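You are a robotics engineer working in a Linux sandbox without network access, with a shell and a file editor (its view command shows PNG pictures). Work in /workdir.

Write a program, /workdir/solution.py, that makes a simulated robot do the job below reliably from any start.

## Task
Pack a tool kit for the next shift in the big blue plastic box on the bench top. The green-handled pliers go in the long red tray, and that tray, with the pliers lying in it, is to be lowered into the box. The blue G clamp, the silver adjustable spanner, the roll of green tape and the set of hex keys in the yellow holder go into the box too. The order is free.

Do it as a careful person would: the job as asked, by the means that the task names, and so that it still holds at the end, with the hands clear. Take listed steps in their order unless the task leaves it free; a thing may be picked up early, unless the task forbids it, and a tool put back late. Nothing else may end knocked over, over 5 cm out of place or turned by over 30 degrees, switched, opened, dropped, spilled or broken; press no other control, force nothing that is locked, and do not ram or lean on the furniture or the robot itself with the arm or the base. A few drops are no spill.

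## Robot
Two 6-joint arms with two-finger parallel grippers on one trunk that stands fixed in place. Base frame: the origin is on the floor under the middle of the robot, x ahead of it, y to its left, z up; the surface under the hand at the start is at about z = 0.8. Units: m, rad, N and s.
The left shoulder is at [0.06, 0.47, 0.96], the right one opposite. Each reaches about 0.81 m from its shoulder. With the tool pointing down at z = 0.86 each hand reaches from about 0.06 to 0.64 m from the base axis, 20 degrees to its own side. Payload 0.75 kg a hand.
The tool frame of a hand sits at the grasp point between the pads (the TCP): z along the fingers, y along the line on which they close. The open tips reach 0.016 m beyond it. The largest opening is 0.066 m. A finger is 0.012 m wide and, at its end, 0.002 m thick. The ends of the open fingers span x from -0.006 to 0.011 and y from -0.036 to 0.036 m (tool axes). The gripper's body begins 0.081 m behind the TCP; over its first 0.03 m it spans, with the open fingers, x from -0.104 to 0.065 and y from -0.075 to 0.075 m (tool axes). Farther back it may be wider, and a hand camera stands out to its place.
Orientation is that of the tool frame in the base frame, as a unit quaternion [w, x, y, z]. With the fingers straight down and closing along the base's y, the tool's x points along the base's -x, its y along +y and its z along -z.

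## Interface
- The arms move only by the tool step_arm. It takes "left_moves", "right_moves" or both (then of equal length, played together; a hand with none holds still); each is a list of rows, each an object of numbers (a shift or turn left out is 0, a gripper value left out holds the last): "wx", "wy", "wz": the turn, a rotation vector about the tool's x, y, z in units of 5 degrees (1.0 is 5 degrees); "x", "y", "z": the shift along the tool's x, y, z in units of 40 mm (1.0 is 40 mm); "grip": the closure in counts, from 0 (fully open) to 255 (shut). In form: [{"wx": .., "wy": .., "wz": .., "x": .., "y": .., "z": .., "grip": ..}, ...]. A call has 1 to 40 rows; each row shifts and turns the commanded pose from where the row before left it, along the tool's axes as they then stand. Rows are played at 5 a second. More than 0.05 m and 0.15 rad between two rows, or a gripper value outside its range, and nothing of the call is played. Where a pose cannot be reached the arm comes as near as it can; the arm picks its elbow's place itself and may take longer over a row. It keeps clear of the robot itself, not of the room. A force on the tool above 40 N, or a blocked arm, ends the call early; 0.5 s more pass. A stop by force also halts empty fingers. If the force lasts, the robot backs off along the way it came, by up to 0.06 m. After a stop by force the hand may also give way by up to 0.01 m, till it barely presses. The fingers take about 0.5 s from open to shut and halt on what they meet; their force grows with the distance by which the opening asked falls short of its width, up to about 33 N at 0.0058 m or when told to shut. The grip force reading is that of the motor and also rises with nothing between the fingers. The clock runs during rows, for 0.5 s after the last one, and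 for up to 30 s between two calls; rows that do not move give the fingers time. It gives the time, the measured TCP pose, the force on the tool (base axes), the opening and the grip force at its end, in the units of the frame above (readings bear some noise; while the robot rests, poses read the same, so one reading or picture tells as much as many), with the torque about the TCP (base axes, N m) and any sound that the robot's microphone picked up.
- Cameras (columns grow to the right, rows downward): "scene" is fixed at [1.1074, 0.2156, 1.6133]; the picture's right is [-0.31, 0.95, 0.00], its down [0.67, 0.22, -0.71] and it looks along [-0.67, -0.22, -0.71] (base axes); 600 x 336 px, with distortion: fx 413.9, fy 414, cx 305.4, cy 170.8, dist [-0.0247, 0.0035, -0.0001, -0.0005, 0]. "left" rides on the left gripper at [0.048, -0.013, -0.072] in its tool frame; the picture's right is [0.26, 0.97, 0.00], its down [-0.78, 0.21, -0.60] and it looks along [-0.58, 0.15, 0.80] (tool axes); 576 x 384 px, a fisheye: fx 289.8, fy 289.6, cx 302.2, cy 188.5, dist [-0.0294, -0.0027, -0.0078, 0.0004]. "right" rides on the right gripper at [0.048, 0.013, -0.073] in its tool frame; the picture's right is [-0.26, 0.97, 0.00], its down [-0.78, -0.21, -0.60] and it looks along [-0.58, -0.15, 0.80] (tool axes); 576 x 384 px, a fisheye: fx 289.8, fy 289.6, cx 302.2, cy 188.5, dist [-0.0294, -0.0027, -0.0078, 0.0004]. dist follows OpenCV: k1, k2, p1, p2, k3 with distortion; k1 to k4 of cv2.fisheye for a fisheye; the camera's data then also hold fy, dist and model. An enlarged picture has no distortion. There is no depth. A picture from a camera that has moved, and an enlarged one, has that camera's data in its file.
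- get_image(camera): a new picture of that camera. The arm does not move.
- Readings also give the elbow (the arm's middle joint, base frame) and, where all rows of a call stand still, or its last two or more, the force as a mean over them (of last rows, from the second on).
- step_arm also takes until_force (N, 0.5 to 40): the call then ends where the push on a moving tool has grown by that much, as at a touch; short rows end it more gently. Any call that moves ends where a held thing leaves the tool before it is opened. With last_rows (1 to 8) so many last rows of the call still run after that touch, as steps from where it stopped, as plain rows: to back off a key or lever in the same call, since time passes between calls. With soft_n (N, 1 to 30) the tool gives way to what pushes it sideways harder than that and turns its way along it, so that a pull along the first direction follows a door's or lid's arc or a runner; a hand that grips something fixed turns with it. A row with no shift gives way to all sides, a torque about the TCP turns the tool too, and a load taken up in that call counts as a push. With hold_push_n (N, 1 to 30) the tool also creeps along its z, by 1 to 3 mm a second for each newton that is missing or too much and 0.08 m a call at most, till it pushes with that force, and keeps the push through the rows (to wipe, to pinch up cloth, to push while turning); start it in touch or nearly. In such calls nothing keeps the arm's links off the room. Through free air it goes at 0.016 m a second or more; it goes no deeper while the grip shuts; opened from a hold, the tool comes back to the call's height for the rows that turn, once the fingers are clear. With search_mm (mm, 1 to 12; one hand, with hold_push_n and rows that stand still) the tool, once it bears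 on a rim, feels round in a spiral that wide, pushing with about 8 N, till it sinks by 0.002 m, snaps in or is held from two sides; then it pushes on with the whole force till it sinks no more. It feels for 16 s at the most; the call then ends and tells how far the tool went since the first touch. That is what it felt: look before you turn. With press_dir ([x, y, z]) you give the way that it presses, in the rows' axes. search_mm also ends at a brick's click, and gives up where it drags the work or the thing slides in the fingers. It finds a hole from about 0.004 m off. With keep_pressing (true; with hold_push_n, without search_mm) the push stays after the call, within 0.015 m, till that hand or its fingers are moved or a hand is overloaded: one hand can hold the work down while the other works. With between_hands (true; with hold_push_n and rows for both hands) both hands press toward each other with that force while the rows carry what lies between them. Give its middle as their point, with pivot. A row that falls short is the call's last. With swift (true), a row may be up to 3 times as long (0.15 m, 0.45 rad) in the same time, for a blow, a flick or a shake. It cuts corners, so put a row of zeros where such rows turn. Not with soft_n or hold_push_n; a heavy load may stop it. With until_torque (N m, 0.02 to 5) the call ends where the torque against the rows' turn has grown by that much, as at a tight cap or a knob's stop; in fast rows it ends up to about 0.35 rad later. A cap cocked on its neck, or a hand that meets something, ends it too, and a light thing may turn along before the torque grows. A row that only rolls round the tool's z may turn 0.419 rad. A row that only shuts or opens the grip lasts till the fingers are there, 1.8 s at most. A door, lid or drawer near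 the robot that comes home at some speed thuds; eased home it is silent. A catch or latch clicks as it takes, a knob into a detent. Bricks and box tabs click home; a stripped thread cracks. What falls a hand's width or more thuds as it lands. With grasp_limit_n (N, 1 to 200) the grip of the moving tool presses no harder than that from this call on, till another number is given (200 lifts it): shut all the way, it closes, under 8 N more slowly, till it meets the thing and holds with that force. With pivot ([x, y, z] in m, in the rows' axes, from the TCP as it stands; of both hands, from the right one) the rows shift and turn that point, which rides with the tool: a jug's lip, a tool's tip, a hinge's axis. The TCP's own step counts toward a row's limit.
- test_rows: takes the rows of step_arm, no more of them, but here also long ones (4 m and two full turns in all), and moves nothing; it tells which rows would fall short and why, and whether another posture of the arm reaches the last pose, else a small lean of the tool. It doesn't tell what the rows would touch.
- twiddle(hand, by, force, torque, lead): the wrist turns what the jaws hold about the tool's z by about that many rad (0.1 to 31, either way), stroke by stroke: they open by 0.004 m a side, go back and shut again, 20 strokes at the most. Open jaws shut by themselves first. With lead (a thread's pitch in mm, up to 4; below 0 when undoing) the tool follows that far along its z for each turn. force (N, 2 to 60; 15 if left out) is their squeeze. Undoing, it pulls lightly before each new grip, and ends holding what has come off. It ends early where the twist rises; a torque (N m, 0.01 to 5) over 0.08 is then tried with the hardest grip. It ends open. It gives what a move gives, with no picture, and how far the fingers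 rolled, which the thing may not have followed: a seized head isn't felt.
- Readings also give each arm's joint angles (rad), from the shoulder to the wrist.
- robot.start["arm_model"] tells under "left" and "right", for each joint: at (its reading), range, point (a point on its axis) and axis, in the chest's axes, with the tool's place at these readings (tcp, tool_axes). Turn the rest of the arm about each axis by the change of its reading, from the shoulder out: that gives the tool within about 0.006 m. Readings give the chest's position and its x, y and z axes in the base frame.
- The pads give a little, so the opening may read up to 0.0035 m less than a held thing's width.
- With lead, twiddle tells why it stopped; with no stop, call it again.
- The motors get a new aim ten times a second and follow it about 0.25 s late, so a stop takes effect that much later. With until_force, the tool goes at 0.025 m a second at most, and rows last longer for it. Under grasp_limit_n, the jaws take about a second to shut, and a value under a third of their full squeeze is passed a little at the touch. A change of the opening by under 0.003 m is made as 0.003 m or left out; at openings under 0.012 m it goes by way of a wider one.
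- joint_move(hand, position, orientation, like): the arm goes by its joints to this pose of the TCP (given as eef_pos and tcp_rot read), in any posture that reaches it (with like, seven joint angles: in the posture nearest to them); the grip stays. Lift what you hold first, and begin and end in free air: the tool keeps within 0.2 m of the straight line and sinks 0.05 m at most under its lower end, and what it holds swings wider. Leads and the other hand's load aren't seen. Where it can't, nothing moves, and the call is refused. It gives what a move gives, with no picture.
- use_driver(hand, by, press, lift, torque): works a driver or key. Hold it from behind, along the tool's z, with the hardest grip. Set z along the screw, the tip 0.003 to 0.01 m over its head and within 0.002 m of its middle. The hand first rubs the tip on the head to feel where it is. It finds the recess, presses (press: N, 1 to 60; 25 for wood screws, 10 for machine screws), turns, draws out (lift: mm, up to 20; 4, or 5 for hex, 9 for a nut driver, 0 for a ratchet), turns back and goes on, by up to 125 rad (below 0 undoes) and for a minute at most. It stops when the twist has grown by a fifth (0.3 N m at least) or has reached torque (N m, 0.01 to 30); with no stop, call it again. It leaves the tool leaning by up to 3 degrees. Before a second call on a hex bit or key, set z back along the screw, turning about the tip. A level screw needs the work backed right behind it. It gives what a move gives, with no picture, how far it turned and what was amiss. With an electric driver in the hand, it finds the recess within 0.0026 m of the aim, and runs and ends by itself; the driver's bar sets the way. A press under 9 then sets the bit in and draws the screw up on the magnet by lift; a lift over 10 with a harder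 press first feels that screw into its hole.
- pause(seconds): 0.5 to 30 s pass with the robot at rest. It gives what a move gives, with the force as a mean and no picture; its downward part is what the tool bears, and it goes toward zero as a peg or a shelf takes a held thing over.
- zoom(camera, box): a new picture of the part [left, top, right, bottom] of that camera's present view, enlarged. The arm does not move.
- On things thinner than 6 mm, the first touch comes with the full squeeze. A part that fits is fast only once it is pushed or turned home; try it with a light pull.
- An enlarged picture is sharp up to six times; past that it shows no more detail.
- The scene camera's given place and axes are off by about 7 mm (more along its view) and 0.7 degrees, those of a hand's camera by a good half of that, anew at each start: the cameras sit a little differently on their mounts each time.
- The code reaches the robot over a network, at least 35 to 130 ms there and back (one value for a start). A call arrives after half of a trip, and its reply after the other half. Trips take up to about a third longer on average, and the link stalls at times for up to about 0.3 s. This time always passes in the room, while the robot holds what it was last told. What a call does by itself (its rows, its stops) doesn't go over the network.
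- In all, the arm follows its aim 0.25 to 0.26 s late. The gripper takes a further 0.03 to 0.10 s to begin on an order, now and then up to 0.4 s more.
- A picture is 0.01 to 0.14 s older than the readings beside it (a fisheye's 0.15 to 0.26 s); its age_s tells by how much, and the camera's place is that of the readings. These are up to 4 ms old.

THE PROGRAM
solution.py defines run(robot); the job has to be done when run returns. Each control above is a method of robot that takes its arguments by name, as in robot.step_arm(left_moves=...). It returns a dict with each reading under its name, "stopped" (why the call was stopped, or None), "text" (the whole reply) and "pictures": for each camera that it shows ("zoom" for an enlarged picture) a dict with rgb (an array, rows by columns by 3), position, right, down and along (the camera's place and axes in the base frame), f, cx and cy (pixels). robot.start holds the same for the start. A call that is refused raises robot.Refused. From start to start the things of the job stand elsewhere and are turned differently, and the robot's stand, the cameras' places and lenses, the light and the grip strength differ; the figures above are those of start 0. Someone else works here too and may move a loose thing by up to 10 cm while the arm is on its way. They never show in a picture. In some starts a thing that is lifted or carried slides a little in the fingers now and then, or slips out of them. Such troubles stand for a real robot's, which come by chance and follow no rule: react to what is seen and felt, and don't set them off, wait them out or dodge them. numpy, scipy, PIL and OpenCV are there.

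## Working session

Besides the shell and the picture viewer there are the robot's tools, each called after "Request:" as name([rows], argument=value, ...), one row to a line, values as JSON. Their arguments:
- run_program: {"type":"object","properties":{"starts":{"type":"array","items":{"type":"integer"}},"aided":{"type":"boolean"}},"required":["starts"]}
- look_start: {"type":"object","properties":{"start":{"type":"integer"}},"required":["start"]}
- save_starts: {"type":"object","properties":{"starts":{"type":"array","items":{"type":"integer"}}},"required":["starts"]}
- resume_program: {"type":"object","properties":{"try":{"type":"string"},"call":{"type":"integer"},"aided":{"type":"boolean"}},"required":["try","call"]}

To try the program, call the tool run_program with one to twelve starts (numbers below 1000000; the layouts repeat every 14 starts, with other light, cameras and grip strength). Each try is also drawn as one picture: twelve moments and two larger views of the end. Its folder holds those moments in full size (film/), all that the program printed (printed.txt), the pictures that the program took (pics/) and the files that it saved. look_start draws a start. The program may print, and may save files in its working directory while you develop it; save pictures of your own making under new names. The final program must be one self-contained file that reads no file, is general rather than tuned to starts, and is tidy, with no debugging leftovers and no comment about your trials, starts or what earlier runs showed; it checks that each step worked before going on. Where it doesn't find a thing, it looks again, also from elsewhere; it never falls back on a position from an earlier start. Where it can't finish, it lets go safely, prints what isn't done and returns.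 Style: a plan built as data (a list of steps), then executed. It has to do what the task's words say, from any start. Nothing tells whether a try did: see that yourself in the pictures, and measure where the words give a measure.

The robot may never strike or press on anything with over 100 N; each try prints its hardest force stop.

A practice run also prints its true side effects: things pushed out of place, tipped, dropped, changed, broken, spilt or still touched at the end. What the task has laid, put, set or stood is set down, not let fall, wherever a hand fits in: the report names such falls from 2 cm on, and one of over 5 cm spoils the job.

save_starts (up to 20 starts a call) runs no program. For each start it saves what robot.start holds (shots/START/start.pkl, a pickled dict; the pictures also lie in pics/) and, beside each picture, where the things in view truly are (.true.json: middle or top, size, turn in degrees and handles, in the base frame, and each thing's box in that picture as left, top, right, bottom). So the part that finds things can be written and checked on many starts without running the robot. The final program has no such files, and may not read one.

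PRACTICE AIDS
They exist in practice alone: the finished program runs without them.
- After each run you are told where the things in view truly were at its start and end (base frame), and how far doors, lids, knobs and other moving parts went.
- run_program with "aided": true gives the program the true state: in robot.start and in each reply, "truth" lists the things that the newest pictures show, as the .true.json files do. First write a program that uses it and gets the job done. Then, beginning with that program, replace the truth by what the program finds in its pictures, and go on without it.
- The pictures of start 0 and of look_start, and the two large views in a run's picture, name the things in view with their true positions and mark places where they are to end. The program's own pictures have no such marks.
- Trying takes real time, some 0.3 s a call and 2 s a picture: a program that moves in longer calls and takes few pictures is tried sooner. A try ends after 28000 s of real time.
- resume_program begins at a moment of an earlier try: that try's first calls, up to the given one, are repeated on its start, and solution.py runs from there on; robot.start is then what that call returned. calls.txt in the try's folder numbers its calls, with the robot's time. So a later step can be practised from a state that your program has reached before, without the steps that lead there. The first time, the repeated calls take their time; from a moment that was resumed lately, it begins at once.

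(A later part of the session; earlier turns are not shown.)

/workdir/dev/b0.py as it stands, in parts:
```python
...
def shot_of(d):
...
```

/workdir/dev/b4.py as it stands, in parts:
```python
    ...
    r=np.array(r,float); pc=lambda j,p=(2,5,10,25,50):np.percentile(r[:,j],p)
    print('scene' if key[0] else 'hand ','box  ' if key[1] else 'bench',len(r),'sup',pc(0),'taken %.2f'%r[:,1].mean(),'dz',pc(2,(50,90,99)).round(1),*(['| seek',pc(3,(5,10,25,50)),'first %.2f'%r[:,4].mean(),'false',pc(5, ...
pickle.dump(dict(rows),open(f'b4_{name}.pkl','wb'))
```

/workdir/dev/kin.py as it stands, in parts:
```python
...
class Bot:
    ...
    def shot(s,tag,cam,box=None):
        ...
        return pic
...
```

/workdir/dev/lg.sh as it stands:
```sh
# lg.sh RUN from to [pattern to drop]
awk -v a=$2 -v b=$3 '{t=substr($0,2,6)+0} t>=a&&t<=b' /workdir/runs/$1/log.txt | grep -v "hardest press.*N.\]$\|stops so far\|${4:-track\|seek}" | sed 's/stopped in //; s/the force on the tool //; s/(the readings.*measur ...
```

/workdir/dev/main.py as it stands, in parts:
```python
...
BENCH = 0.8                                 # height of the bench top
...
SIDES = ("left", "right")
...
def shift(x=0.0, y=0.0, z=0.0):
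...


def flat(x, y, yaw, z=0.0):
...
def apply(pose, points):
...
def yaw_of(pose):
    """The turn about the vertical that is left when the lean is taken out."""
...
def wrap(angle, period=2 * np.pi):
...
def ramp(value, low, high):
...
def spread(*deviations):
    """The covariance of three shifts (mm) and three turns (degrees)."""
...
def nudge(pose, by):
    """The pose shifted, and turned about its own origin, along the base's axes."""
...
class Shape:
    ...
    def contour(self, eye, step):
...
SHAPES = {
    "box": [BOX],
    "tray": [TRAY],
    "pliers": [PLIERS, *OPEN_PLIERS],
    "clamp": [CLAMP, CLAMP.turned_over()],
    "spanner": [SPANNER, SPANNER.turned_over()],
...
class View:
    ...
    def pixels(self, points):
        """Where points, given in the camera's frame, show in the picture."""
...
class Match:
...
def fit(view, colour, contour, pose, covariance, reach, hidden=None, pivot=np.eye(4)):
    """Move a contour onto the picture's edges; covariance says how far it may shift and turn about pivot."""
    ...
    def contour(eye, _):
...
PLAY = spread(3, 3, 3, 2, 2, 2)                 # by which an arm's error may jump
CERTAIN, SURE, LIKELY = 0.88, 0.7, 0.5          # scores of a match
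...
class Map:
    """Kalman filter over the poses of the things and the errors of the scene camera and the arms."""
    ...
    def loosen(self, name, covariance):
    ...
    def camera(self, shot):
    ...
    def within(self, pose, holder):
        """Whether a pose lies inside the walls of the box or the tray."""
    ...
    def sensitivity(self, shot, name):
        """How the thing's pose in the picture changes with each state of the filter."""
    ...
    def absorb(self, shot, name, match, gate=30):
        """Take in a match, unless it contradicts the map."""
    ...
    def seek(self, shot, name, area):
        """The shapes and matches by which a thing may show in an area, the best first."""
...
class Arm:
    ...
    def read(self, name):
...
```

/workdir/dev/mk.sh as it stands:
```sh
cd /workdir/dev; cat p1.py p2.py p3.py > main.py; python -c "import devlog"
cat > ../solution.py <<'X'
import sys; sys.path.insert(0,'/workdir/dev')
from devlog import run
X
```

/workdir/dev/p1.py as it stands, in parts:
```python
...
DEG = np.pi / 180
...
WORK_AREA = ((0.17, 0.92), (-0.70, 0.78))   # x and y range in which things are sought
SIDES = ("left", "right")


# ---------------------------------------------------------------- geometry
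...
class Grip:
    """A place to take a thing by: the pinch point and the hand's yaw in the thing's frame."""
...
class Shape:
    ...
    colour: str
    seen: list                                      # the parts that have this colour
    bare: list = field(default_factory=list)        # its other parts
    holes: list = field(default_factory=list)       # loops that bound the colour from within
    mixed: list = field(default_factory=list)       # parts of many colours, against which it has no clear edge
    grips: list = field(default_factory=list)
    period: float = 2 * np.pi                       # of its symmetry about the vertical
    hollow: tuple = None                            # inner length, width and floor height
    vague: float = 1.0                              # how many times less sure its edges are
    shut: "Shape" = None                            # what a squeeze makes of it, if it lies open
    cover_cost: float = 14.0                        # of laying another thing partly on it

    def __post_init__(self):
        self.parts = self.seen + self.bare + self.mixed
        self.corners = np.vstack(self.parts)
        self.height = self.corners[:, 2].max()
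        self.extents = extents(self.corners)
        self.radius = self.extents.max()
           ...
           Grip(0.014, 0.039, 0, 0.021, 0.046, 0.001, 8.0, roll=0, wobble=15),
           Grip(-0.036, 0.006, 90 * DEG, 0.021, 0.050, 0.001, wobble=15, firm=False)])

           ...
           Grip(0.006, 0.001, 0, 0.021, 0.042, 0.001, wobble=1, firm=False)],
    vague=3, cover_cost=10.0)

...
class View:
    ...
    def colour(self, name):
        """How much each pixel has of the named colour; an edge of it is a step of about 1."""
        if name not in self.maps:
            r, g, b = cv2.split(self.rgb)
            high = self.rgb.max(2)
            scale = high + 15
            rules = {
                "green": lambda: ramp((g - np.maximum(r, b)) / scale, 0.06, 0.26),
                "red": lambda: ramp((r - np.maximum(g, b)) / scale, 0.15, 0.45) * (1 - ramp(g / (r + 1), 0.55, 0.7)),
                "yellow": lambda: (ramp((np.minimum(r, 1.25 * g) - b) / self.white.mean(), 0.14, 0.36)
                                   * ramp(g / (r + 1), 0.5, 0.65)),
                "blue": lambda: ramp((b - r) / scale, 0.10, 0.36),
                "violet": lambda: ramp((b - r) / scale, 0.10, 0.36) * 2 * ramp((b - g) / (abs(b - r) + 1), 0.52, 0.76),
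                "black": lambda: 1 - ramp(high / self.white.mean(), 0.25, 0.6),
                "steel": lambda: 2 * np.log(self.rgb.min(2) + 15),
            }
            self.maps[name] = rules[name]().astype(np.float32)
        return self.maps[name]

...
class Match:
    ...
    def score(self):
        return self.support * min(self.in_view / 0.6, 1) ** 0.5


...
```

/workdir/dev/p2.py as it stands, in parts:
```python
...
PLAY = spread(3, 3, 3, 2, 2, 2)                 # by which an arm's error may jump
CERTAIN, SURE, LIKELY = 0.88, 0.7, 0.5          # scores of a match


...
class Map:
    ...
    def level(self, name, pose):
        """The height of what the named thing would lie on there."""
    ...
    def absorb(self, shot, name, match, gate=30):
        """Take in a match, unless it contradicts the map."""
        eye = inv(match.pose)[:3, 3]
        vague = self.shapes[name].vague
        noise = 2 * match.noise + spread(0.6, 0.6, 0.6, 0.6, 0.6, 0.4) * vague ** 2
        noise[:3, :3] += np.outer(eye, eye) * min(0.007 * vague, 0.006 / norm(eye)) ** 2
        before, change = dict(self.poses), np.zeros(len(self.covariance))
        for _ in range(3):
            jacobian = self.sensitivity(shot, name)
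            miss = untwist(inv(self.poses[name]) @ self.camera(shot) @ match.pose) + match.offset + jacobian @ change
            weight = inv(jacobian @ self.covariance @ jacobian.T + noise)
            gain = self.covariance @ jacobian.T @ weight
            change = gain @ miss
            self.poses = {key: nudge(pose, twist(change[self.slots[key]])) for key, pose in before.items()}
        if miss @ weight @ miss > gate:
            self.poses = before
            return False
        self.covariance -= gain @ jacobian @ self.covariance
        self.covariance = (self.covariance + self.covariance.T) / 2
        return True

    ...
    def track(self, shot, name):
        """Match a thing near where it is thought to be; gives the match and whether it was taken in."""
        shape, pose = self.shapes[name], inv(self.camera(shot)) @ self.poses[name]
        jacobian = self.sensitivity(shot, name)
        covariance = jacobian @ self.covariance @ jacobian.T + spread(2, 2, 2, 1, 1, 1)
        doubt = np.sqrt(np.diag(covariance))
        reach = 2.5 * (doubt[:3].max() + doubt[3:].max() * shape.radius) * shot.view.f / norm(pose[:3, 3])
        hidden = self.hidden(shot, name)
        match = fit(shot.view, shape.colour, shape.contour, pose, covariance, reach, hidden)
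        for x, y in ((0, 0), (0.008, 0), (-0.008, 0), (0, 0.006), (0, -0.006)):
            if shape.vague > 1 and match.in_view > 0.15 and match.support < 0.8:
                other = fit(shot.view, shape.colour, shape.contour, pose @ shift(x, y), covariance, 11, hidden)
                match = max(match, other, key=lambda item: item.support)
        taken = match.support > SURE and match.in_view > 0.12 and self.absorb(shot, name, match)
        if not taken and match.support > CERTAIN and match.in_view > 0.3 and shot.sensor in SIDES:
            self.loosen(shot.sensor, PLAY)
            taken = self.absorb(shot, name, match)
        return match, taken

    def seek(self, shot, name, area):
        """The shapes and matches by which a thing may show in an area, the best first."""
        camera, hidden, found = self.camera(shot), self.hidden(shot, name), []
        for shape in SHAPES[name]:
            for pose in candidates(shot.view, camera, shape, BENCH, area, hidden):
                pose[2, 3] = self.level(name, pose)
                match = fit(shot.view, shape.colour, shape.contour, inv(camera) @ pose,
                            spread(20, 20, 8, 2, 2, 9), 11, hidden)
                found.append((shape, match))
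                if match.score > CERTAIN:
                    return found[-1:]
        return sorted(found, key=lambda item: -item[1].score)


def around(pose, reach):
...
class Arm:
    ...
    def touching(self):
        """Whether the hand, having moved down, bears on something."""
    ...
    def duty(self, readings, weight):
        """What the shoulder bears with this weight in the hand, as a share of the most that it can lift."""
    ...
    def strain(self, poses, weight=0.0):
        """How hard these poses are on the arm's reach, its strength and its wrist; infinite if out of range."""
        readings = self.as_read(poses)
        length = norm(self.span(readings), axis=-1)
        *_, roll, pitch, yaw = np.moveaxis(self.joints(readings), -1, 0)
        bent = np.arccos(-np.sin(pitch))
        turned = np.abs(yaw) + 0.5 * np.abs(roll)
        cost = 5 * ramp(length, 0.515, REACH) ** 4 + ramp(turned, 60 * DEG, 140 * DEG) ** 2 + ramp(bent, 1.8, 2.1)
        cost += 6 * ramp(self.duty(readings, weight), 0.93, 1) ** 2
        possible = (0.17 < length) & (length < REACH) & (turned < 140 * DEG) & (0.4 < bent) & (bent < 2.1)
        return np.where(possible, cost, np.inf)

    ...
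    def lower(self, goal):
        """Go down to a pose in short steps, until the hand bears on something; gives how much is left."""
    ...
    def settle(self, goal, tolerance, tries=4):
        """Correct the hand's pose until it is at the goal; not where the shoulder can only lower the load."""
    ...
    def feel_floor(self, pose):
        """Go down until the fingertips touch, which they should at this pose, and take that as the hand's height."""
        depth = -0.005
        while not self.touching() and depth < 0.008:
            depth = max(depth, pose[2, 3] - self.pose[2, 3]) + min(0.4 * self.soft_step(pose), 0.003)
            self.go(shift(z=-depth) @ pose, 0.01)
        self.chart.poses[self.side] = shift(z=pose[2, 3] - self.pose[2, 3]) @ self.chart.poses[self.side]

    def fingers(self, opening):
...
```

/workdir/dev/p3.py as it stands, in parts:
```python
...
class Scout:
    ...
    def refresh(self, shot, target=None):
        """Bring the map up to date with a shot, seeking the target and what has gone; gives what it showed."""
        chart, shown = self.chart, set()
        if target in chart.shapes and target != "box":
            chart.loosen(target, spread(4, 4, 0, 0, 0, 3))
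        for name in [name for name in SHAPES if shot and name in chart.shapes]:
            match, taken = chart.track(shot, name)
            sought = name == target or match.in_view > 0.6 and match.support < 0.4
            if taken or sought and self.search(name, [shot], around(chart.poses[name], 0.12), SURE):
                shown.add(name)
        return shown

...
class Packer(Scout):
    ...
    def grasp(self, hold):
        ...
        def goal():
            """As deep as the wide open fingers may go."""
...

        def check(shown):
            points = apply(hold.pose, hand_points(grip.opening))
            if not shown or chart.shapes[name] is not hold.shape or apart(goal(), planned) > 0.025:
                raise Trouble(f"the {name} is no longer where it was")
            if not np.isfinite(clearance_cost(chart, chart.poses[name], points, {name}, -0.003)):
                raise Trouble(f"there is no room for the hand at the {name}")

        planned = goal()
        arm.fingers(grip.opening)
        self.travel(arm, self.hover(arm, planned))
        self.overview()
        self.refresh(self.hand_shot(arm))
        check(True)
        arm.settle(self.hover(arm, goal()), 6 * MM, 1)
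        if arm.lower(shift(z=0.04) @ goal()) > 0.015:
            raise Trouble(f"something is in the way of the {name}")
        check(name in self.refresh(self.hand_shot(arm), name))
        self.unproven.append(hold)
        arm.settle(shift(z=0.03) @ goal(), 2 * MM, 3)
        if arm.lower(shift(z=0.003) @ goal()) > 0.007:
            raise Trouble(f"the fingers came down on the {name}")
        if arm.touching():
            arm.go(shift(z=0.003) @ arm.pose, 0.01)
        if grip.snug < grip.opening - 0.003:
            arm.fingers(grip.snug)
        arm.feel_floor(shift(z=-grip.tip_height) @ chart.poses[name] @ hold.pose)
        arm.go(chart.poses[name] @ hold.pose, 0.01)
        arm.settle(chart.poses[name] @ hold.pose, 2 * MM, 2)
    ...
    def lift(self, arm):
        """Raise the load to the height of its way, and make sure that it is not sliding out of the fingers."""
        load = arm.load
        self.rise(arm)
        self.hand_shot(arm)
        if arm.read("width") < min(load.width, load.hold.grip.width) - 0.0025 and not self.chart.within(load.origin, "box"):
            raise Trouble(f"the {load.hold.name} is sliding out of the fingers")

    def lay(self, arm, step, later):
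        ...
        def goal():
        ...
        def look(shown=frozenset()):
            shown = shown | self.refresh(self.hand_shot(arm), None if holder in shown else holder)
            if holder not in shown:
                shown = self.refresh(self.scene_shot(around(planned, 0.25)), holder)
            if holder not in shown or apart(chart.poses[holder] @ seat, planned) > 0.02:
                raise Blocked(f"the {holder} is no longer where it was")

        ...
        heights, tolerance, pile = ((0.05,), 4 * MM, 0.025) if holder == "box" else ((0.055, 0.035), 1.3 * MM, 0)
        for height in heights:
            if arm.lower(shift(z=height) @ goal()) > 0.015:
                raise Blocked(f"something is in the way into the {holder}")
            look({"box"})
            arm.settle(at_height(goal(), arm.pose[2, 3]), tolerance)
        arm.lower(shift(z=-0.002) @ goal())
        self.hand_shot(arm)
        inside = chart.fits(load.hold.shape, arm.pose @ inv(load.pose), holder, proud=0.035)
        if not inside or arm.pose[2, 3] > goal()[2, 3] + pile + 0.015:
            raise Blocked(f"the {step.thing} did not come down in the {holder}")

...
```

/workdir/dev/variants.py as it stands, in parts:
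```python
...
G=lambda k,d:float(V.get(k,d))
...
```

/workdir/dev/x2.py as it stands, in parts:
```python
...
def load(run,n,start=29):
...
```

```bash
cd /workdir/dev; cat >> variants.py <<'X'
def track(self, shot, name):
    shape, pose = self.shapes[name], inv(self.camera(shot)) @ self.poses[name]
    jacobian = self.sensitivity(shot, name)
    covariance = jacobian @ self.covariance @ jacobian.T + spread(2, 2, 2, 1, 1, 1)
    doubt = np.sqrt(np.diag(covariance))
    reach = 2.5 * (doubt[:3].max() + doubt[3:].max() * shape.radius) * shot.view.f / norm(pose[:3, 3])
    hidden = self.hidden(shot, name)
    if self.within(self.poses[name],'box'): covariance=covariance+spread(0,0,G('z',0),G('tilt',0),G('tilt',0),0)
    match = fit(shot.view, shape.colour, shape.contour, pose, covariance, reach, hidden)
    for x, y in ((0, 0), (0.008, 0), (-0.008, 0), (0, 0.006), (0, -0.006)):
        if match.in_view > 0.15 and match.support < 0.8:
            other = fit(shot.view, shape.colour, shape.contour, pose @ shift(x, y), covariance, 11, hidden)
            match = max(match, other, key=lambda item: item.support)
    taken = match.support > G('sure',.7) and match.in_view > 0.12 and self.absorb(shot, name, match)
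    if not taken and match.support > CERTAIN and match.in_view > 0.3 and shot.sensor in SIDES:
        self.loosen(shot.sensor, PLAY)
        taken = self.absorb(shot, name, match)
    return match, taken
Map.track=track
X
cat > b5.py <<'X'
"""support of a track when the thing is not there (moved 4-10 cm)"""
import pickle,collections,sys,os
from b0 import *
np.set_printoptions(suppress=True,precision=2,linewidth=200)
name=sys.argv[1]
if os.environ.get('V'): exec(open('variants.py').read())
rows=collections.defaultdict(list); rng=np.random.default_rng(0)
for k,(f,sensor,inbox,dist) in enumerate(pickle.load(open(f'bench_{name}.pkl','rb'))):
    d=pickle.load(open(f,'rb')); c,s=shot_of(d); c.shapes[name]=SHAPES[name][0]
    P=c.poses[name]; a=rng.uniform(0,6.28); r=rng.uniform(.04,.1)
    c.poses[name]=nudge(P,flat(r*np.cos(a),r*np.sin(a),rng.normal()*.15))
    c.loosen(name,spread(4,4,0,0,0,3)); m,t=c.track(s,name)
    if m.in_view>.12 and norm((c.camera(s)@m.pose)[:2,3]-P[:2,3])>.02: rows[(sensor=='scene',inbox)].append([m.support,t,m.in_view])
for key,r in sorted(rows.items()):
    r=np.array(r,float)
    print('scene' if key[0] else 'hand ','box  ' if key[1] else 'bench',len(r),'false sup',np.percentile(r[:,0],(50,75,90,95,100)),'taken %.2f'%r[:,1].mean(),'view of taken',r[r[:,1]>0,2][:8])
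X
r(){ echo "== $2"; V=$2 python b4.py $1 $3; }; f(){ echo "== false $2"; V=$2 python b5.py $1; }
(r clamp a=1; r clamp tilt=5,z=4; f clamp tilt=5,z=4,sure=.6 ) > a.txt &
(r spanner thr=.2,sure=.6;  f spanner thr=.2,sure=.6; f spanner sure=.6) > b.txt; wait; cat a.txt b.txt
```

```text
== a=1
hand  bench 126 sup [0.93 0.93 0.94 0.96 0.98] taken 1.00 dz [1.  4.4 7.5]
hand  box   70 sup [0.38 0.68 0.74 0.85 0.91] taken 0.93 dz [1.1 3.8 7. ]
scene bench 45 sup [0.94 0.95 0.96 0.97 0.98] taken 1.00 dz [0.1 0.2 0.3]
scene box   38 sup [0.62 0.75 0.82 0.88 0.95] taken 0.95 dz [0.  0.1 0.1]
== tilt=5,z=4
hand  bench 126 sup [0.93 0.93 0.94 0.96 0.98] taken 1.00 dz [1.  4.4 7.5]
hand  box   70 sup [0.37 0.67 0.76 0.84 0.91] taken 0.91 dz [1.1 3.9 6.9]
scene bench 45 sup [0.94 0.95 0.96 0.97 0.98] taken 1.00 dz [0.1 0.2 0.3]
scene box   38 sup [0.62 0.79 0.83 0.9  0.95] taken 0.95 dz [0.  0.1 0.2]
== false tilt=5,z=4,sure=.6
hand  bench 105 false sup [0.12 0.25 0.49 0.96 0.98] taken 0.08 view of taken [0.47 1.   0.57 0.64 0.65 1.   0.57 0.93]
hand  box   66 false sup [0.25 0.36 0.43 0.53 0.64] taken 0.00 view of taken []
scene bench 39 false sup [0.1  0.17 0.21 0.24 0.43] taken 0.00 view of taken []
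scene box   36 false sup [0.2  0.28 0.36 0.41 0.61] taken 0.00 view of taken []
== thr=.2,sure=.6
hand  bench 111 sup [0.73 0.76 0.79 0.83 0.87] taken 1.00 dz [1.  1.9 4.2]
hand  box   85 sup [0.63 0.69 0.71 0.79 0.83] taken 0.99 dz [1.9 4.6 9.1]
scene bench 42 sup [0.71 0.72 0.74 0.79 0.83] taken 1.00 dz [0.  0.2 0.3]
scene box   42 sup [0.6  0.68 0.69 0.73 0.8 ] taken 0.98 dz [0.  0.1 0.3]
== false thr=.2,sure=.6
hand  bench 110 false sup [0.21 0.26 0.38 0.41 0.79] taken 0.01 view of taken [1.]
hand  box   72 false sup [0.35 0.44 0.55 0.64 0.85] taken 0.06 view of taken [0.18 0.27 0.3  0.2 ]
scene bench 41 false sup [0.25 0.33 0.37 0.44 0.54] taken 0.00 view of taken []
scene box   42 false sup [0.32 0.42 0.56 0.6  0.68] taken 0.07 view of taken [0.46 0.64 0.33]
== false sure=.6
hand  bench 110 false sup [0.18 0.24 0.34 0.4  0.78] taken 0.00 view of taken []
hand  box   73 false sup [0.33 0.4  0.5  0.54 0.74] taken 0.03 view of taken [0.18 0.27]
scene bench 41 false sup [0.21 0.29 0.35 0.43 0.52] taken 0.00 view of taken []
scene box   42 false sup [0.3  0.39 0.54 0.59 0.66] taken 0.05 view of taken [0.47 0.33]
```

```bash
cd /workdir/dev; (python b4.py spanner 4 > a.txt & python b4.py clamp 4 > b.txt; wait; cat a.txt b.txt)
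cp p1.py p1.bak; cp p2.py p2.bak; cp p3.py p3.bak
python - <<'X'
import re
def sub(f,a,b,n=1):
    s=open(f).read(); assert s.count(a)>=1,(f,a); open(f,'w').write(s.replace(a,b) if n==0 else s.replace(a,b,n))
sub('p1.py','''    vague: float = 1.0                              # how many times less sure its edges are
''','''    glossy: bool = False                            # then its edges tell little of its distance and tilt
    sure: float = SURE                              # the score of a match that shows it
''')
sub('p1.py','''SIDES = ("left", "right")
''','''SIDES = ("left", "right")
CERTAIN, SURE, LIKELY = 0.88, 0.7, 0.5      # scores of a match
''')
sub('p2.py','''CERTAIN, SURE, LIKELY = 0.88, 0.7, 0.5          # scores of a match
''','')
sub('p1.py','vague=3, cover_cost=10.0)','glossy=True, sure=0.6, cover_cost=10.0)')
sub('p1.py','''           Grip(-0.036, 0.006, 90 * DEG, 0.021, 0.050, 0.001, wobble=15, firm=False)])''','''           Grip(-0.036, 0.006, 90 * DEG, 0.021, 0.050, 0.001, wobble=15, firm=False)],
    sure=0.6)''')
sub('p1.py','"steel": lambda: 2 * np.log','"steel": lambda: 3 * np.log')
sub('p1.py','min(self.in_view / 0.6, 1) ** 0.5','min(self.in_view / 0.6, 1) ** 0.7')
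sub('p2.py','''        eye = inv(match.pose)[:3, 3]
        vague = self.shapes[name].vague
        noise = 2 * match.noise + spread(0.6, 0.6, 0.6, 0.6, 0.6, 0.4) * vague ** 2
        noise[:3, :3] += np.outer(eye, eye) * min(0.007 * vague, 0.006 / norm(eye)) ** 2
''','''        eye, glossy = inv(match.pose)[:3, 3], self.shapes[name].glossy
        noise = 2 * match.noise + (spread(1.8, 1.8, 1.8, 6, 6, 1.2) if glossy else spread(0.6, 0.6, 0.6, 0.6, 0.6, 0.4))
        noise[:3, :3] += np.outer(eye, eye) * (0.12 if glossy else min(0.007, 0.006 / norm(eye))) ** 2
''')
sub('p2.py','if shape.vague > 1 and match.in_view > 0.15 and match.support < 0.8:','if match.in_view > 0.15 and match.support < 0.8:')
sub('p2.py','''        taken = match.support > SURE and match.in_view > 0.12 and self.absorb(shot, name, match)
''','''        needed = np.interp(match.in_view, (0.04, 0.15, 0.45), (1, 0.72, shape.sure))
        taken = match.support > needed and self.absorb(shot, name, match)
''')
sub('p2.py','''                found.append((shape, match))
''','''                match.support *= 1 if shape is self.shapes.get(name, SHAPES[name][0]) else 0.93
                found.append((shape, match))
''')
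sub('p3.py','around(chart.poses[name], 0.12), SURE):','around(chart.poses[name], 0.12), chart.shapes[name].sure):')
sub('p3.py','''        planned = goal()
        arm.fingers(grip.opening)
''','''        planned = goal()
        self.unproven.append(hold)
        arm.fingers(grip.opening)
''')
sub('p3.py','''        self.unproven.append(hold)
        arm.settle(shift(z=0.03)''','''        arm.settle(shift(z=0.03)''')
sub('p3.py','if arm.lower(shift(z=0.003) @ goal()) > 0.007:','if arm.lower(shift(z=0.003) @ goal()) > 0.011:')
sub('p2.py','while not self.touching() and depth < 0.008:','while not self.touching() and depth < 0.012:')
X
sh mk.sh; (python b4.py spanner 4 > a.txt & python b4.py clamp 4 > b.txt; wait; cat a.txt b.txt)
```

```text
hand  bench 22 sup [0.61 0.62 0.76 0.78 0.83] taken 0.91 dz [1.  1.8 6.9] | seek [0.64 0.76 0.77 0.82] first 1.00 false [0.49 0.66 0.7 ]
hand  box   20 sup [0.68 0.7  0.71 0.75 0.8 ] taken 0.95 dz [1.2 4.6 6.6] | seek [0.62 0.66 0.72 0.75] first 0.85 false [0.   0.55 0.61]
scene bench 15 sup [0.65 0.65 0.66 0.71 0.77] taken 0.80 dz [0.1 0.2 0.3] | seek [0.44 0.51 0.65 0.75] first 0.87 false [0.51 0.63 0.68]
scene box   13 sup [0.59 0.63 0.68 0.78 0.87] taken 0.77 dz [0.  0.1 0.1] | seek [0.47 0.59 0.75 0.85] first 0.92 false [0.49 0.58 0.62]
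hand  bench 34 sup [0.93 0.93 0.93 0.96 0.97] taken 1.00 dz [1.2 4.4 5.8] | seek [0.9  0.92 0.94 0.96] first 1.00 false [0.55 0.79 0.84]
hand  box   16 sup [0.63 0.64 0.65 0.74 0.85] taken 0.75 dz [0.6 2.7 4.4] | seek [0.36 0.49 0.52 0.68] first 0.62 false [0.31 0.58 0.81]
scene bench 7 sup [0.94 0.95 0.95 0.97 0.98] taken 1.00 dz [0.1 0.2 0.2] | seek [0.93 0.94 0.97 0.98] first 1.00 false [0.35 0.44 0.46]
scene box   13 sup [0.6  0.72 0.87 0.93 0.96] taken 0.92 dz [0.  0.  0.1] | seek [0.5  0.83 0.86 0.95] first 0.92 false [0.42 0.56 0.58]
Still running in the background as job /tmp/bash_jobs.1000/a32d4a69d44d (pid 9544).
```

```bash
tail -8 /tmp/bash_jobs.1000/a32d4a69d44d/stdout
```

```text
hand  bench 22 sup [0.65 0.74 0.76 0.79 0.87] taken 0.95 dz [0.3 0.6 1.2] | seek [0.69 0.73 0.78 0.86] first 0.95 false [0.42 0.55 0.58]
hand  box   20 sup [0.7  0.71 0.74 0.78 0.82] taken 1.00 dz [0.6 1.3 2.2] | seek [0.52 0.59 0.77 0.81] first 0.95 false [0.   0.5  0.63]
scene bench 15 sup [0.71 0.72 0.75 0.79 0.82] taken 1.00 dz [0.  0.1 0.2] | seek [0.5  0.55 0.73 0.83] first 1.00 false [0.45 0.61 0.73]
scene box   13 sup [0.68 0.69 0.71 0.81 0.86] taken 1.00 dz [0. 0. 0.] | seek [0.34 0.58 0.7  0.81] first 0.92 false [0.38 0.43 0.45]
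hand  bench 34 sup [0.93 0.93 0.93 0.96 0.97] taken 1.00 dz [1.2 4.4 5.8] | seek [0.88 0.9  0.93 0.96] first 1.00 false [0.45 0.73 0.79]
hand  box   16 sup [0.73 0.74 0.76 0.82 0.9 ] taken 1.00 dz [0.7 3.5 6.5] | seek [0.36 0.49 0.51 0.68] first 0.62 false [0.28 0.53 0.69]
scene bench 7 sup [0.94 0.95 0.95 0.97 0.98] taken 1.00 dz [0.1 0.2 0.2] | seek [0.93 0.94 0.97 0.98] first 1.00 false [0.31 0.42 0.43]
scene box   13 sup [0.61 0.73 0.87 0.93 0.96] taken 0.92 dz [0.  0.  0.1] | seek [0.47 0.79 0.86 0.95] first 0.92 false [0.38 0.53 0.56]
```

```bash
cd /workdir/dev; cat > b6.py <<'X'
"""seek of a thing in the box by a hand camera; pictures of the misses"""
import pickle,sys,os
import main as M
from b0 import *
np.set_printoptions(suppress=True,precision=2,linewidth=200)
name=sys.argv[1]; tilt=float(sys.argv[2])
sp=M.spread
M.spread=lambda *a: sp(20,20,8,tilt,tilt,9) if a==(20,20,8,2,2,9) else sp(*a)
rows=[];ims=[]
for k,(f,sensor,inbox,dist) in enumerate(pickle.load(open(f'bench_{name}.pkl','rb'))):
    if not inbox or sensor=='scene': continue
    d=pickle.load(open(f,'rb')); c,s=shot_of(d); c.shapes[name]=SHAPES[name][0]; P=c.poses[name]
    found=c.seek(s,name,around(P,.12))
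    good=lambda sh,m:sh is SHAPES[name][0] and norm((c.camera(s)@m.pose)[:2,3]-P[:2,3])<.03 and abs(wrap(yaw_of(c.camera(s)@m.pose)-yaw_of(P)))<.3
    ok=bool(found) and good(*found[0])
    rows.append([max([m.score for sh,m in found if good(sh,m)],default=0),ok,found[0][1].score if found and not ok else 0,dist])
    if not ok and found:
        im=np.ascontiguousarray(d['pic']['rgb'][...,::-1]); sh,m=found[0]
        for u in s.view.pixels(apply(m.pose,list(sh.contour(inv(m.pose)[:3,3],.003))[0])): cv2.circle(im,(int(u[0]),int(u[1])),1,(0,0,255),-1)
        cv2.putText(im,'%s %s %.2f/%.2f true %.2f'%(f.split('/')[2],f[-7:-4],m.support,m.in_view,rows[-1][0]),(3,14),0,.5,(0,255,255),1); ims.append(im)
r=np.array(rows); print(tilt,len(r),np.percentile(r[:,0],(5,10,25,50)),'first %.2f'%r[:,1].mean(),'wrong accepted',(r[:,2]>.6).sum(),'right accepted',((r[:,0]>.6)&(r[:,1]>0)).sum())
ims+=[ims[0]*0]*6
cv2.imwrite(sys.argv[3],np.vstack([np.hstack(ims[:3]),np.hstack(ims[3:6])]))
X
python b6.py clamp 2 t0.png & python b6.py clamp 6 t1.png; wait
```

```text
6.0 70 [0.   0.   0.57 0.78] first 0.76 wrong accepted 9 right accepted 49
2.0 70 [0.   0.   0.59 0.75] first 0.74 wrong accepted 8 right accepted 47
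```

View /workdir/dev/t1.png

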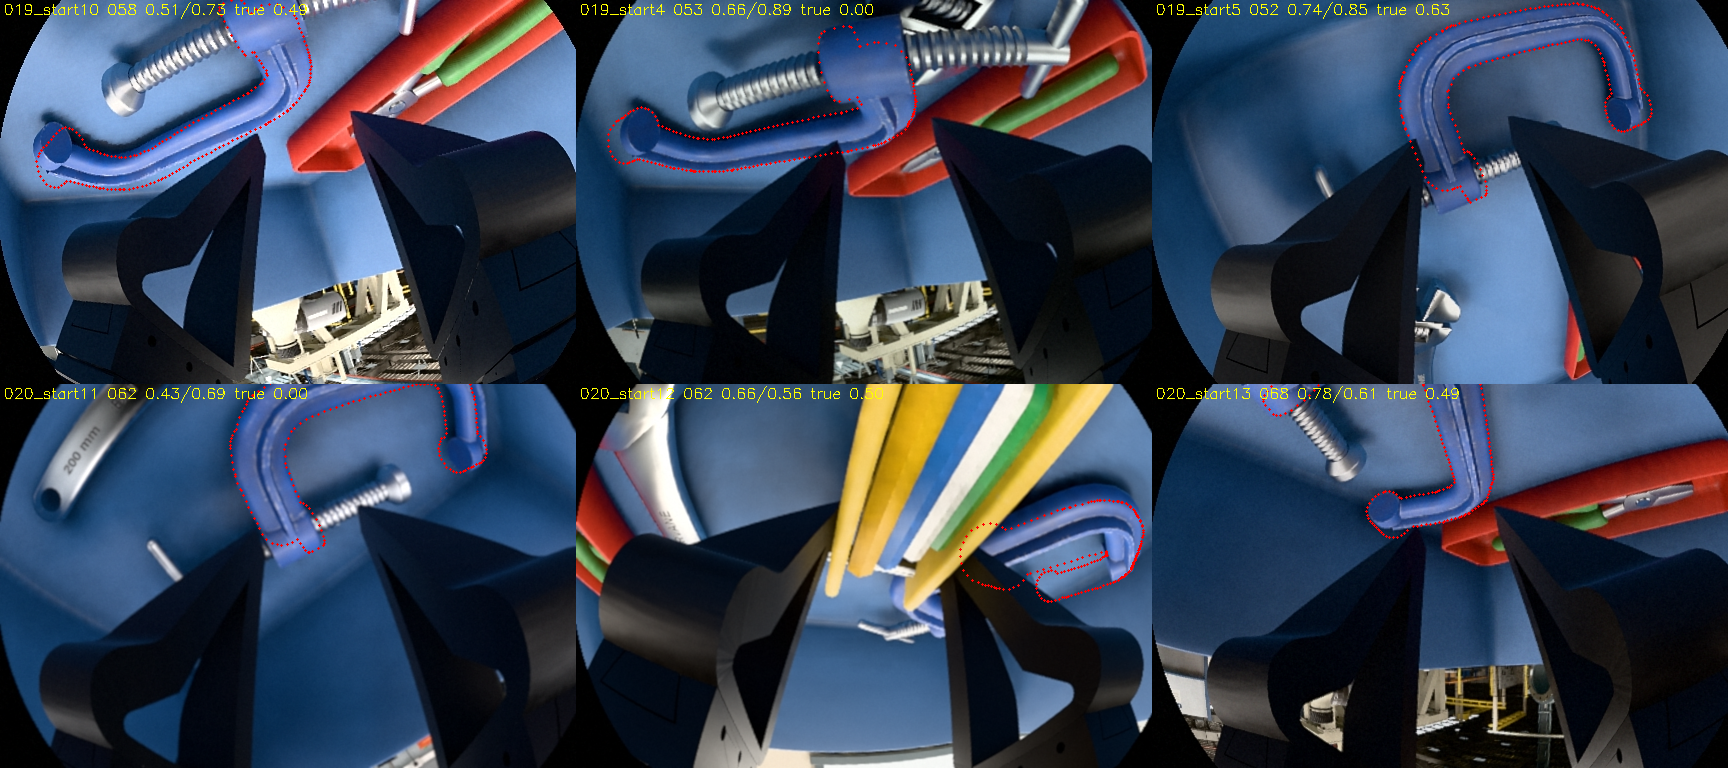

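```bash
cd /workdir/dev; cat ../runs/029_start32/printed.txt | cut -c1-150; T=$(grep -m1 "TROUBLE the pliers did not" ../runs/029_start32/log.txt | cut -c2-7 | tr -d ' ' | cut -d. -f1); sh lg.sh 029_start32 $((T-75)) $((T+3)) "track box\|track hex\|track clamp\|track tape\|track span" | cut -c1-170 | tail -45
```

```text
Trouble: the pliers did not come down in the tray.
The kit is packed.
[  63.4]    #28 l3 F [ 3 -1  6] w 65.9 -> (413.9 405.5 877.0 | 0.0 0.2 yaw -1.3) miss [ 0.2 -0.1  0.4] 0.2 L380 b0.3/-13.1
[  64.6]    #29 l3 F [ 2 -2  6] w 65.9 -> (414.0 405.6 867.8 | 0.0 0.2 yaw -1.2) miss [0.1 0.3 0.3] 0.6 L378 b0.2/-13.2
[  65.8]    #30 l3 F [2 0 6] w 65.9 -> (414.1 405.7 858.5 | 0.1 0.1 yaw -1.1) miss [ 0.7  1.5 -0.7] 0.2 L375 b0.5/-13.0
[  67.0]   v15 left track tray 1.00/0.31 ok (457.4 309.3 800.4 | -0.1 -0.2 yaw 4.5) err [-0.6  0.3  0.4] yaw 0.5
[  67.0]   v15 left track pliers 0.94/1.00 ok (419.6 406.0 799.5 | -0.1 -0.2 yaw 179.1) err [-2.3  0.5  1.5] yaw 0.1
[  68.6]    #33 l3 F [4 1 6] w 65.9 -> (413.2 406.0 848.5 | 0.1 0.2 yaw -1.0) miss [-0.1 -0.3  1.7] 0.3 L371 b0.2/-13.2
[  69.8]    #34 l3 F [3 0 5] w 65.9 -> (413.1 405.8 840.6 | 0.1 0.2 yaw -1.2) miss [ 0.4 -0.3 -1.1] 0.1 L369 b0.5/-13.0
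[  71.0]    #35 l3 F [ 3 -1  6] w 65.9 -> (413.1 405.9 831.1 | 0.1 0.2 yaw -1.1) miss [-0.5 -0.1 -0.8] 0.3 L367 b0.0/-13.4
[  72.2]    #36 l3 F [ 2 -2  6] w 65.9 -> (413.2 406.0 821.5 | 0.1 0.2 yaw -1.0) miss [-0.2 -1.7  0.5] 0.4 L366 b0.3/-13.1
[  73.4]    #37 l2 F [ 4 -2  6] w 55.1 grip 43 gf 0.1
[  74.6]    #38 l3 F [ 1 -1  6] w 55.1 -> (413.2 406.0 817.5 | 0.1 0.2 yaw -1.0) miss [-0.4 -0.4 -0. ] 0.2 L364 b0.1/-13.4
[  75.8]    #39 l3 F [-14   0  10] w 54.7 -> (413.2 406.0 814.5 | 0.1 0.2 yaw -1.0) miss [-0.6 -0.   2. ] 0.2 L365 b-8.2/-21.7
[  75.8]   FLOOR dz -1.0 b -8.2
[  77.0]    #40 l3 F [-2  0 -9] w 55.1 -> (413.2 406.0 818.5 | 0.1 0.2 yaw -1.0) miss [4.1 0.5 6.1] 1.4 L366 b12.1/-1.4
[  78.2]    #41 l3 F [-1  0  4] w 55.1 -> (413.2 406.0 818.5 | 0.1 0.2 yaw -1.0) miss [ 1.7 -0.6  1.8] 0.5 L366 b1.1/-12.3
[  79.5]    #42 l3 F [ 3 -1  5] w 55.1 -> (413.2 406.0 818.5 | 0.1 0.2 yaw -1.0) miss [-0.9  0.2 -0.6] 0.3 L365 b0.3/-13.2
[  80.7]    #43 l2 F [ 4 -2  6] w 46.8 grip 255 gf 32.8
[  82.9]    #44 l8 F [  0   1 -12] w 46.8 -> (412.0 406.5 857.8 | -0.0 0.5 yaw -1.2) miss [-1.3  0.2 -3.9] 0.6 L373 b15.3/1.9 D58
[  84.0]   v16 held 0.92/0.86 in hand (8.8 0.1 -18.1 | -1.5 -1.1 yaw -179.2) world (419.6 406.7 836.2 | -1.7 -2.0 yaw 179.5)
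[  87.0]    #47 l11 F [  0   0 -12] w 46.8 -> (411.1 406.7 978.0 | 0.2 0.9 yaw -1.3) miss [-0.3  0.5 -0.2] 0.1 L422 b14.8/1.4 D58
[  88.2]   v17 held 0.92/0.86 in hand (9.2 0.0 -17.5 | -1.4 -1.7 yaw -179.2) world (420.1 407.1 960.7 | -1.6 -2.7 yaw 179.4)
[  88.2] LAY
[  88.2] CHOSE pliers 1 (14.2 -0.0 21.8 | 0.0 -13.5 yaw 180.0) L 525
[  90.8]    #50 l9 F [-20   8  -9] w 46.8 -> (466.4 310.2 995.4 | -0.4 13.5 yaw 3.7) miss [ 1.4  1.5 -1.3] 0.1 L531 b2.1/-10.3 D76
[  90.8]   v18 scene track tray 1.00/1.00 ok (457.3 309.4 800.5 | -0.1 -0.2 yaw 4.5) err [-0.7  0.4  0.5] yaw 0.5
[  92.2]   v19 held 0.91/0.85 in hand (8.4 -0.1 -18.1 | -1.1 -1.5 yaw -178.9) world (471.8 311.9 974.7 | -1.0 -15.0 yaw -175.3)
[  92.2]   v19 left track tray 1.00/0.33 ok (456.5 308.4 800.5 | -0.1 -0.2 yaw 3.2) err [-1.5 -0.6  0.5] yaw -0.8
[  94.1]    #54 l4 F [ 4 -1  4] w 46.8 -> (468.0 312.7 978.4 | 0.4 12.8 yaw 5.0) miss [-0.9 -1.1 -0.7] 0.5 L524 b2.6/-9.7 D76
[  95.5]    #55 l4 F [ 0 -1  3] w 46.8 -> (467.8 312.4 962.1 | 0.2 13.0 yaw 4.6) miss [-0.5 -0.8 -0.4] 0.4 L519 b2.3/-10.0 D76
[  97.0]    #56 l4 F [ 3 -2  4] w 46.8 -> (467.5 312.0 945.7 | 0.1 13.1 yaw 4.3) miss [ 0.3 -0.7  0.1] 0.3 L514 b2.3/-10.0 D76
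[  98.4]    #57 l4 F [ 3 -1  4] w 46.8 -> (467.3 311.7 929.3 | -0.1 13.2 yaw 4.0) miss [-0.5  0.3  0.2] 0.3 L506 b2.0/-10.3 D76
[  99.8]    #58 l4 F [ 3 -2  4] w 46.8 -> (467.0 311.4 912.9 | -0.3 13.4 yaw 3.7) miss [ 0.2 -0.1  0.9] 0.1 L503 b2.6/-9.7 D76
[ 101.2]    #59 l4 F [ 4 -1  4] w 46.8 -> (466.8 311.1 896.6 | -0.4 13.5 yaw 3.4) miss [ 0.5 -0.2 -0.6] 0.0 L498 b2.5/-9.8 D76
[ 102.3]   v20 held 0.92/0.86 in hand (8.7 0.0 -18.3 | -0.7 -1.7 yaw -179.1) world (471.2 311.1 875.8 | -0.5 -15.3 yaw -175.8)
[ 102.3]   v20 left track tray 1.00/0.17 ok (457.3 309.8 800.5 | -0.1 -0.2 yaw 5.0) err [-0.7  0.8  0.5] yaw 1.0
[ 104.0]    #62 l3 F [13 -4 -2] w 46.8 -> (467.2 310.2 894.8 | -0.4 13.5 yaw 3.7) miss [-0.1 -0.5 -1.2] 0.4 L497 b10.1/-2.2 D76
[ 105.2]    #63 l3 F [ 7 -2 -8] w 46.8 -> (467.2 310.2 894.8 | -0.4 13.5 yaw 3.7) miss [-0.5  1.1 -0.2] 0.3 L498 b13.8/1.5 D76
[ 106.4]    #64 l3 F [3 0 4] w 46.8 -> (466.9 310.7 885.7 | -0.4 13.6 yaw 3.7) miss [-0.7  0.6 -1.4] 0.3 L495 b3.1/-9.2 D76
[ 107.6]    #65 l3 F [3 1 4] w 46.8 -> (467.2 310.2 876.8 | -0.4 13.5 yaw 3.7) miss [-0.6 -0.  -1.8] 0.3 L493 b2.3/-10.1 D76
[ 108.7]   v21 held 0.92/0.86 in hand (8.8 0.2 -18.6 | -1.2 -1.8 yaw -179.1) world (470.4 310.6 854.4 | -0.9 -15.8 yaw -175.6)
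[ 108.7]   v21 left track tray 1.00/0.16 ok (457.7 309.3 800.5 | -0.1 -0.2 yaw 4.8) err [-0.3  0.3  0.5] yaw 0.8
[ 110.6]    #68 l4 F [ 4 -2  4] w 46.8 -> (467.3 310.2 857.2 | -0.3 13.7 yaw 3.6) miss [-0.2  0.1  0.2] 0.4 L490 b2.3/-10.1 D76
[ 112.0]    #69 l4 F [0 0 5] w 46.8 -> (467.6 310.3 840.1 | -0.4 13.5 yaw 3.7) miss [-0.2  0.2  2. ] 0.4 L485 b1.2/-11.1 D76
[ 113.2]   v22 held 0.92/0.85 in hand (8.6 -0.1 -16.5 | -1.1 -2.4 yaw -178.9) world (472.0 310.7 823.8 | -1.1 -15.5 yaw -175.3)
[ 113.2] TROUBLE the pliers did not come down in the tray
```

```bash
cd /workdir/dev; cat > ed.py <<'X'
def sub(f,a,b):
    s=open(f).read(); assert s.count(a)==1,(f,a,s.count(a)); open(f,'w').write(s.replace(a,b))
X
python - <<'X'
from ed import sub
sub('p3.py','holder, proud=0.035)','holder, proud=0.045)')
sub('p3.py','f"the {name} is no longer where it was"','f"the {name} did not show where expected"')
sub('p3.py','f"the {holder} is no longer where it was"','f"the {holder} did not show where expected"')
sub('p3.py','f"the {load.hold.name} is sliding out of the fingers"','f"the {load.hold.name} began to slide out of the fingers"')
sub('p2.py','''        cost += 6 * ramp(self.duty(readings, weight), 0.93, 1) ** 2
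''','''        duty = self.duty(readings, weight)
        cost += 6 * ramp(duty, 0.93, 1) ** 2 + 150 * np.maximum(duty - 1, 0)
''')
sub('p2.py','''                pose[2, 3] = self.level(name, pose)
                match = fit(shot.view, shape.colour, shape.contour, inv(camera) @ pose,
                            spread(20, 20, 8, 2, 2, 9), 11, hidden)
''','''                pose[2, 3] = self.level(name, pose)
                tilt = 5 if pose[2, 3] > BENCH else 2
                match = fit(shot.view, shape.colour, shape.contour, inv(camera) @ pose,
                            spread(20, 20, 8, tilt, tilt, 9), 11, hidden)
''')
X
sh mk.sh; cat tr.sh
```

```text
for r in "$@"; do echo "== $r"; grep "TROUBLE\|STOP\|ASIDE\|END\|Error" /workdir/runs/$r/log.txt | grep -v "guard" | sed 's/armerr.*//; s/stopped in //; s/the force on the tool //' | cut -c1-170; done
```

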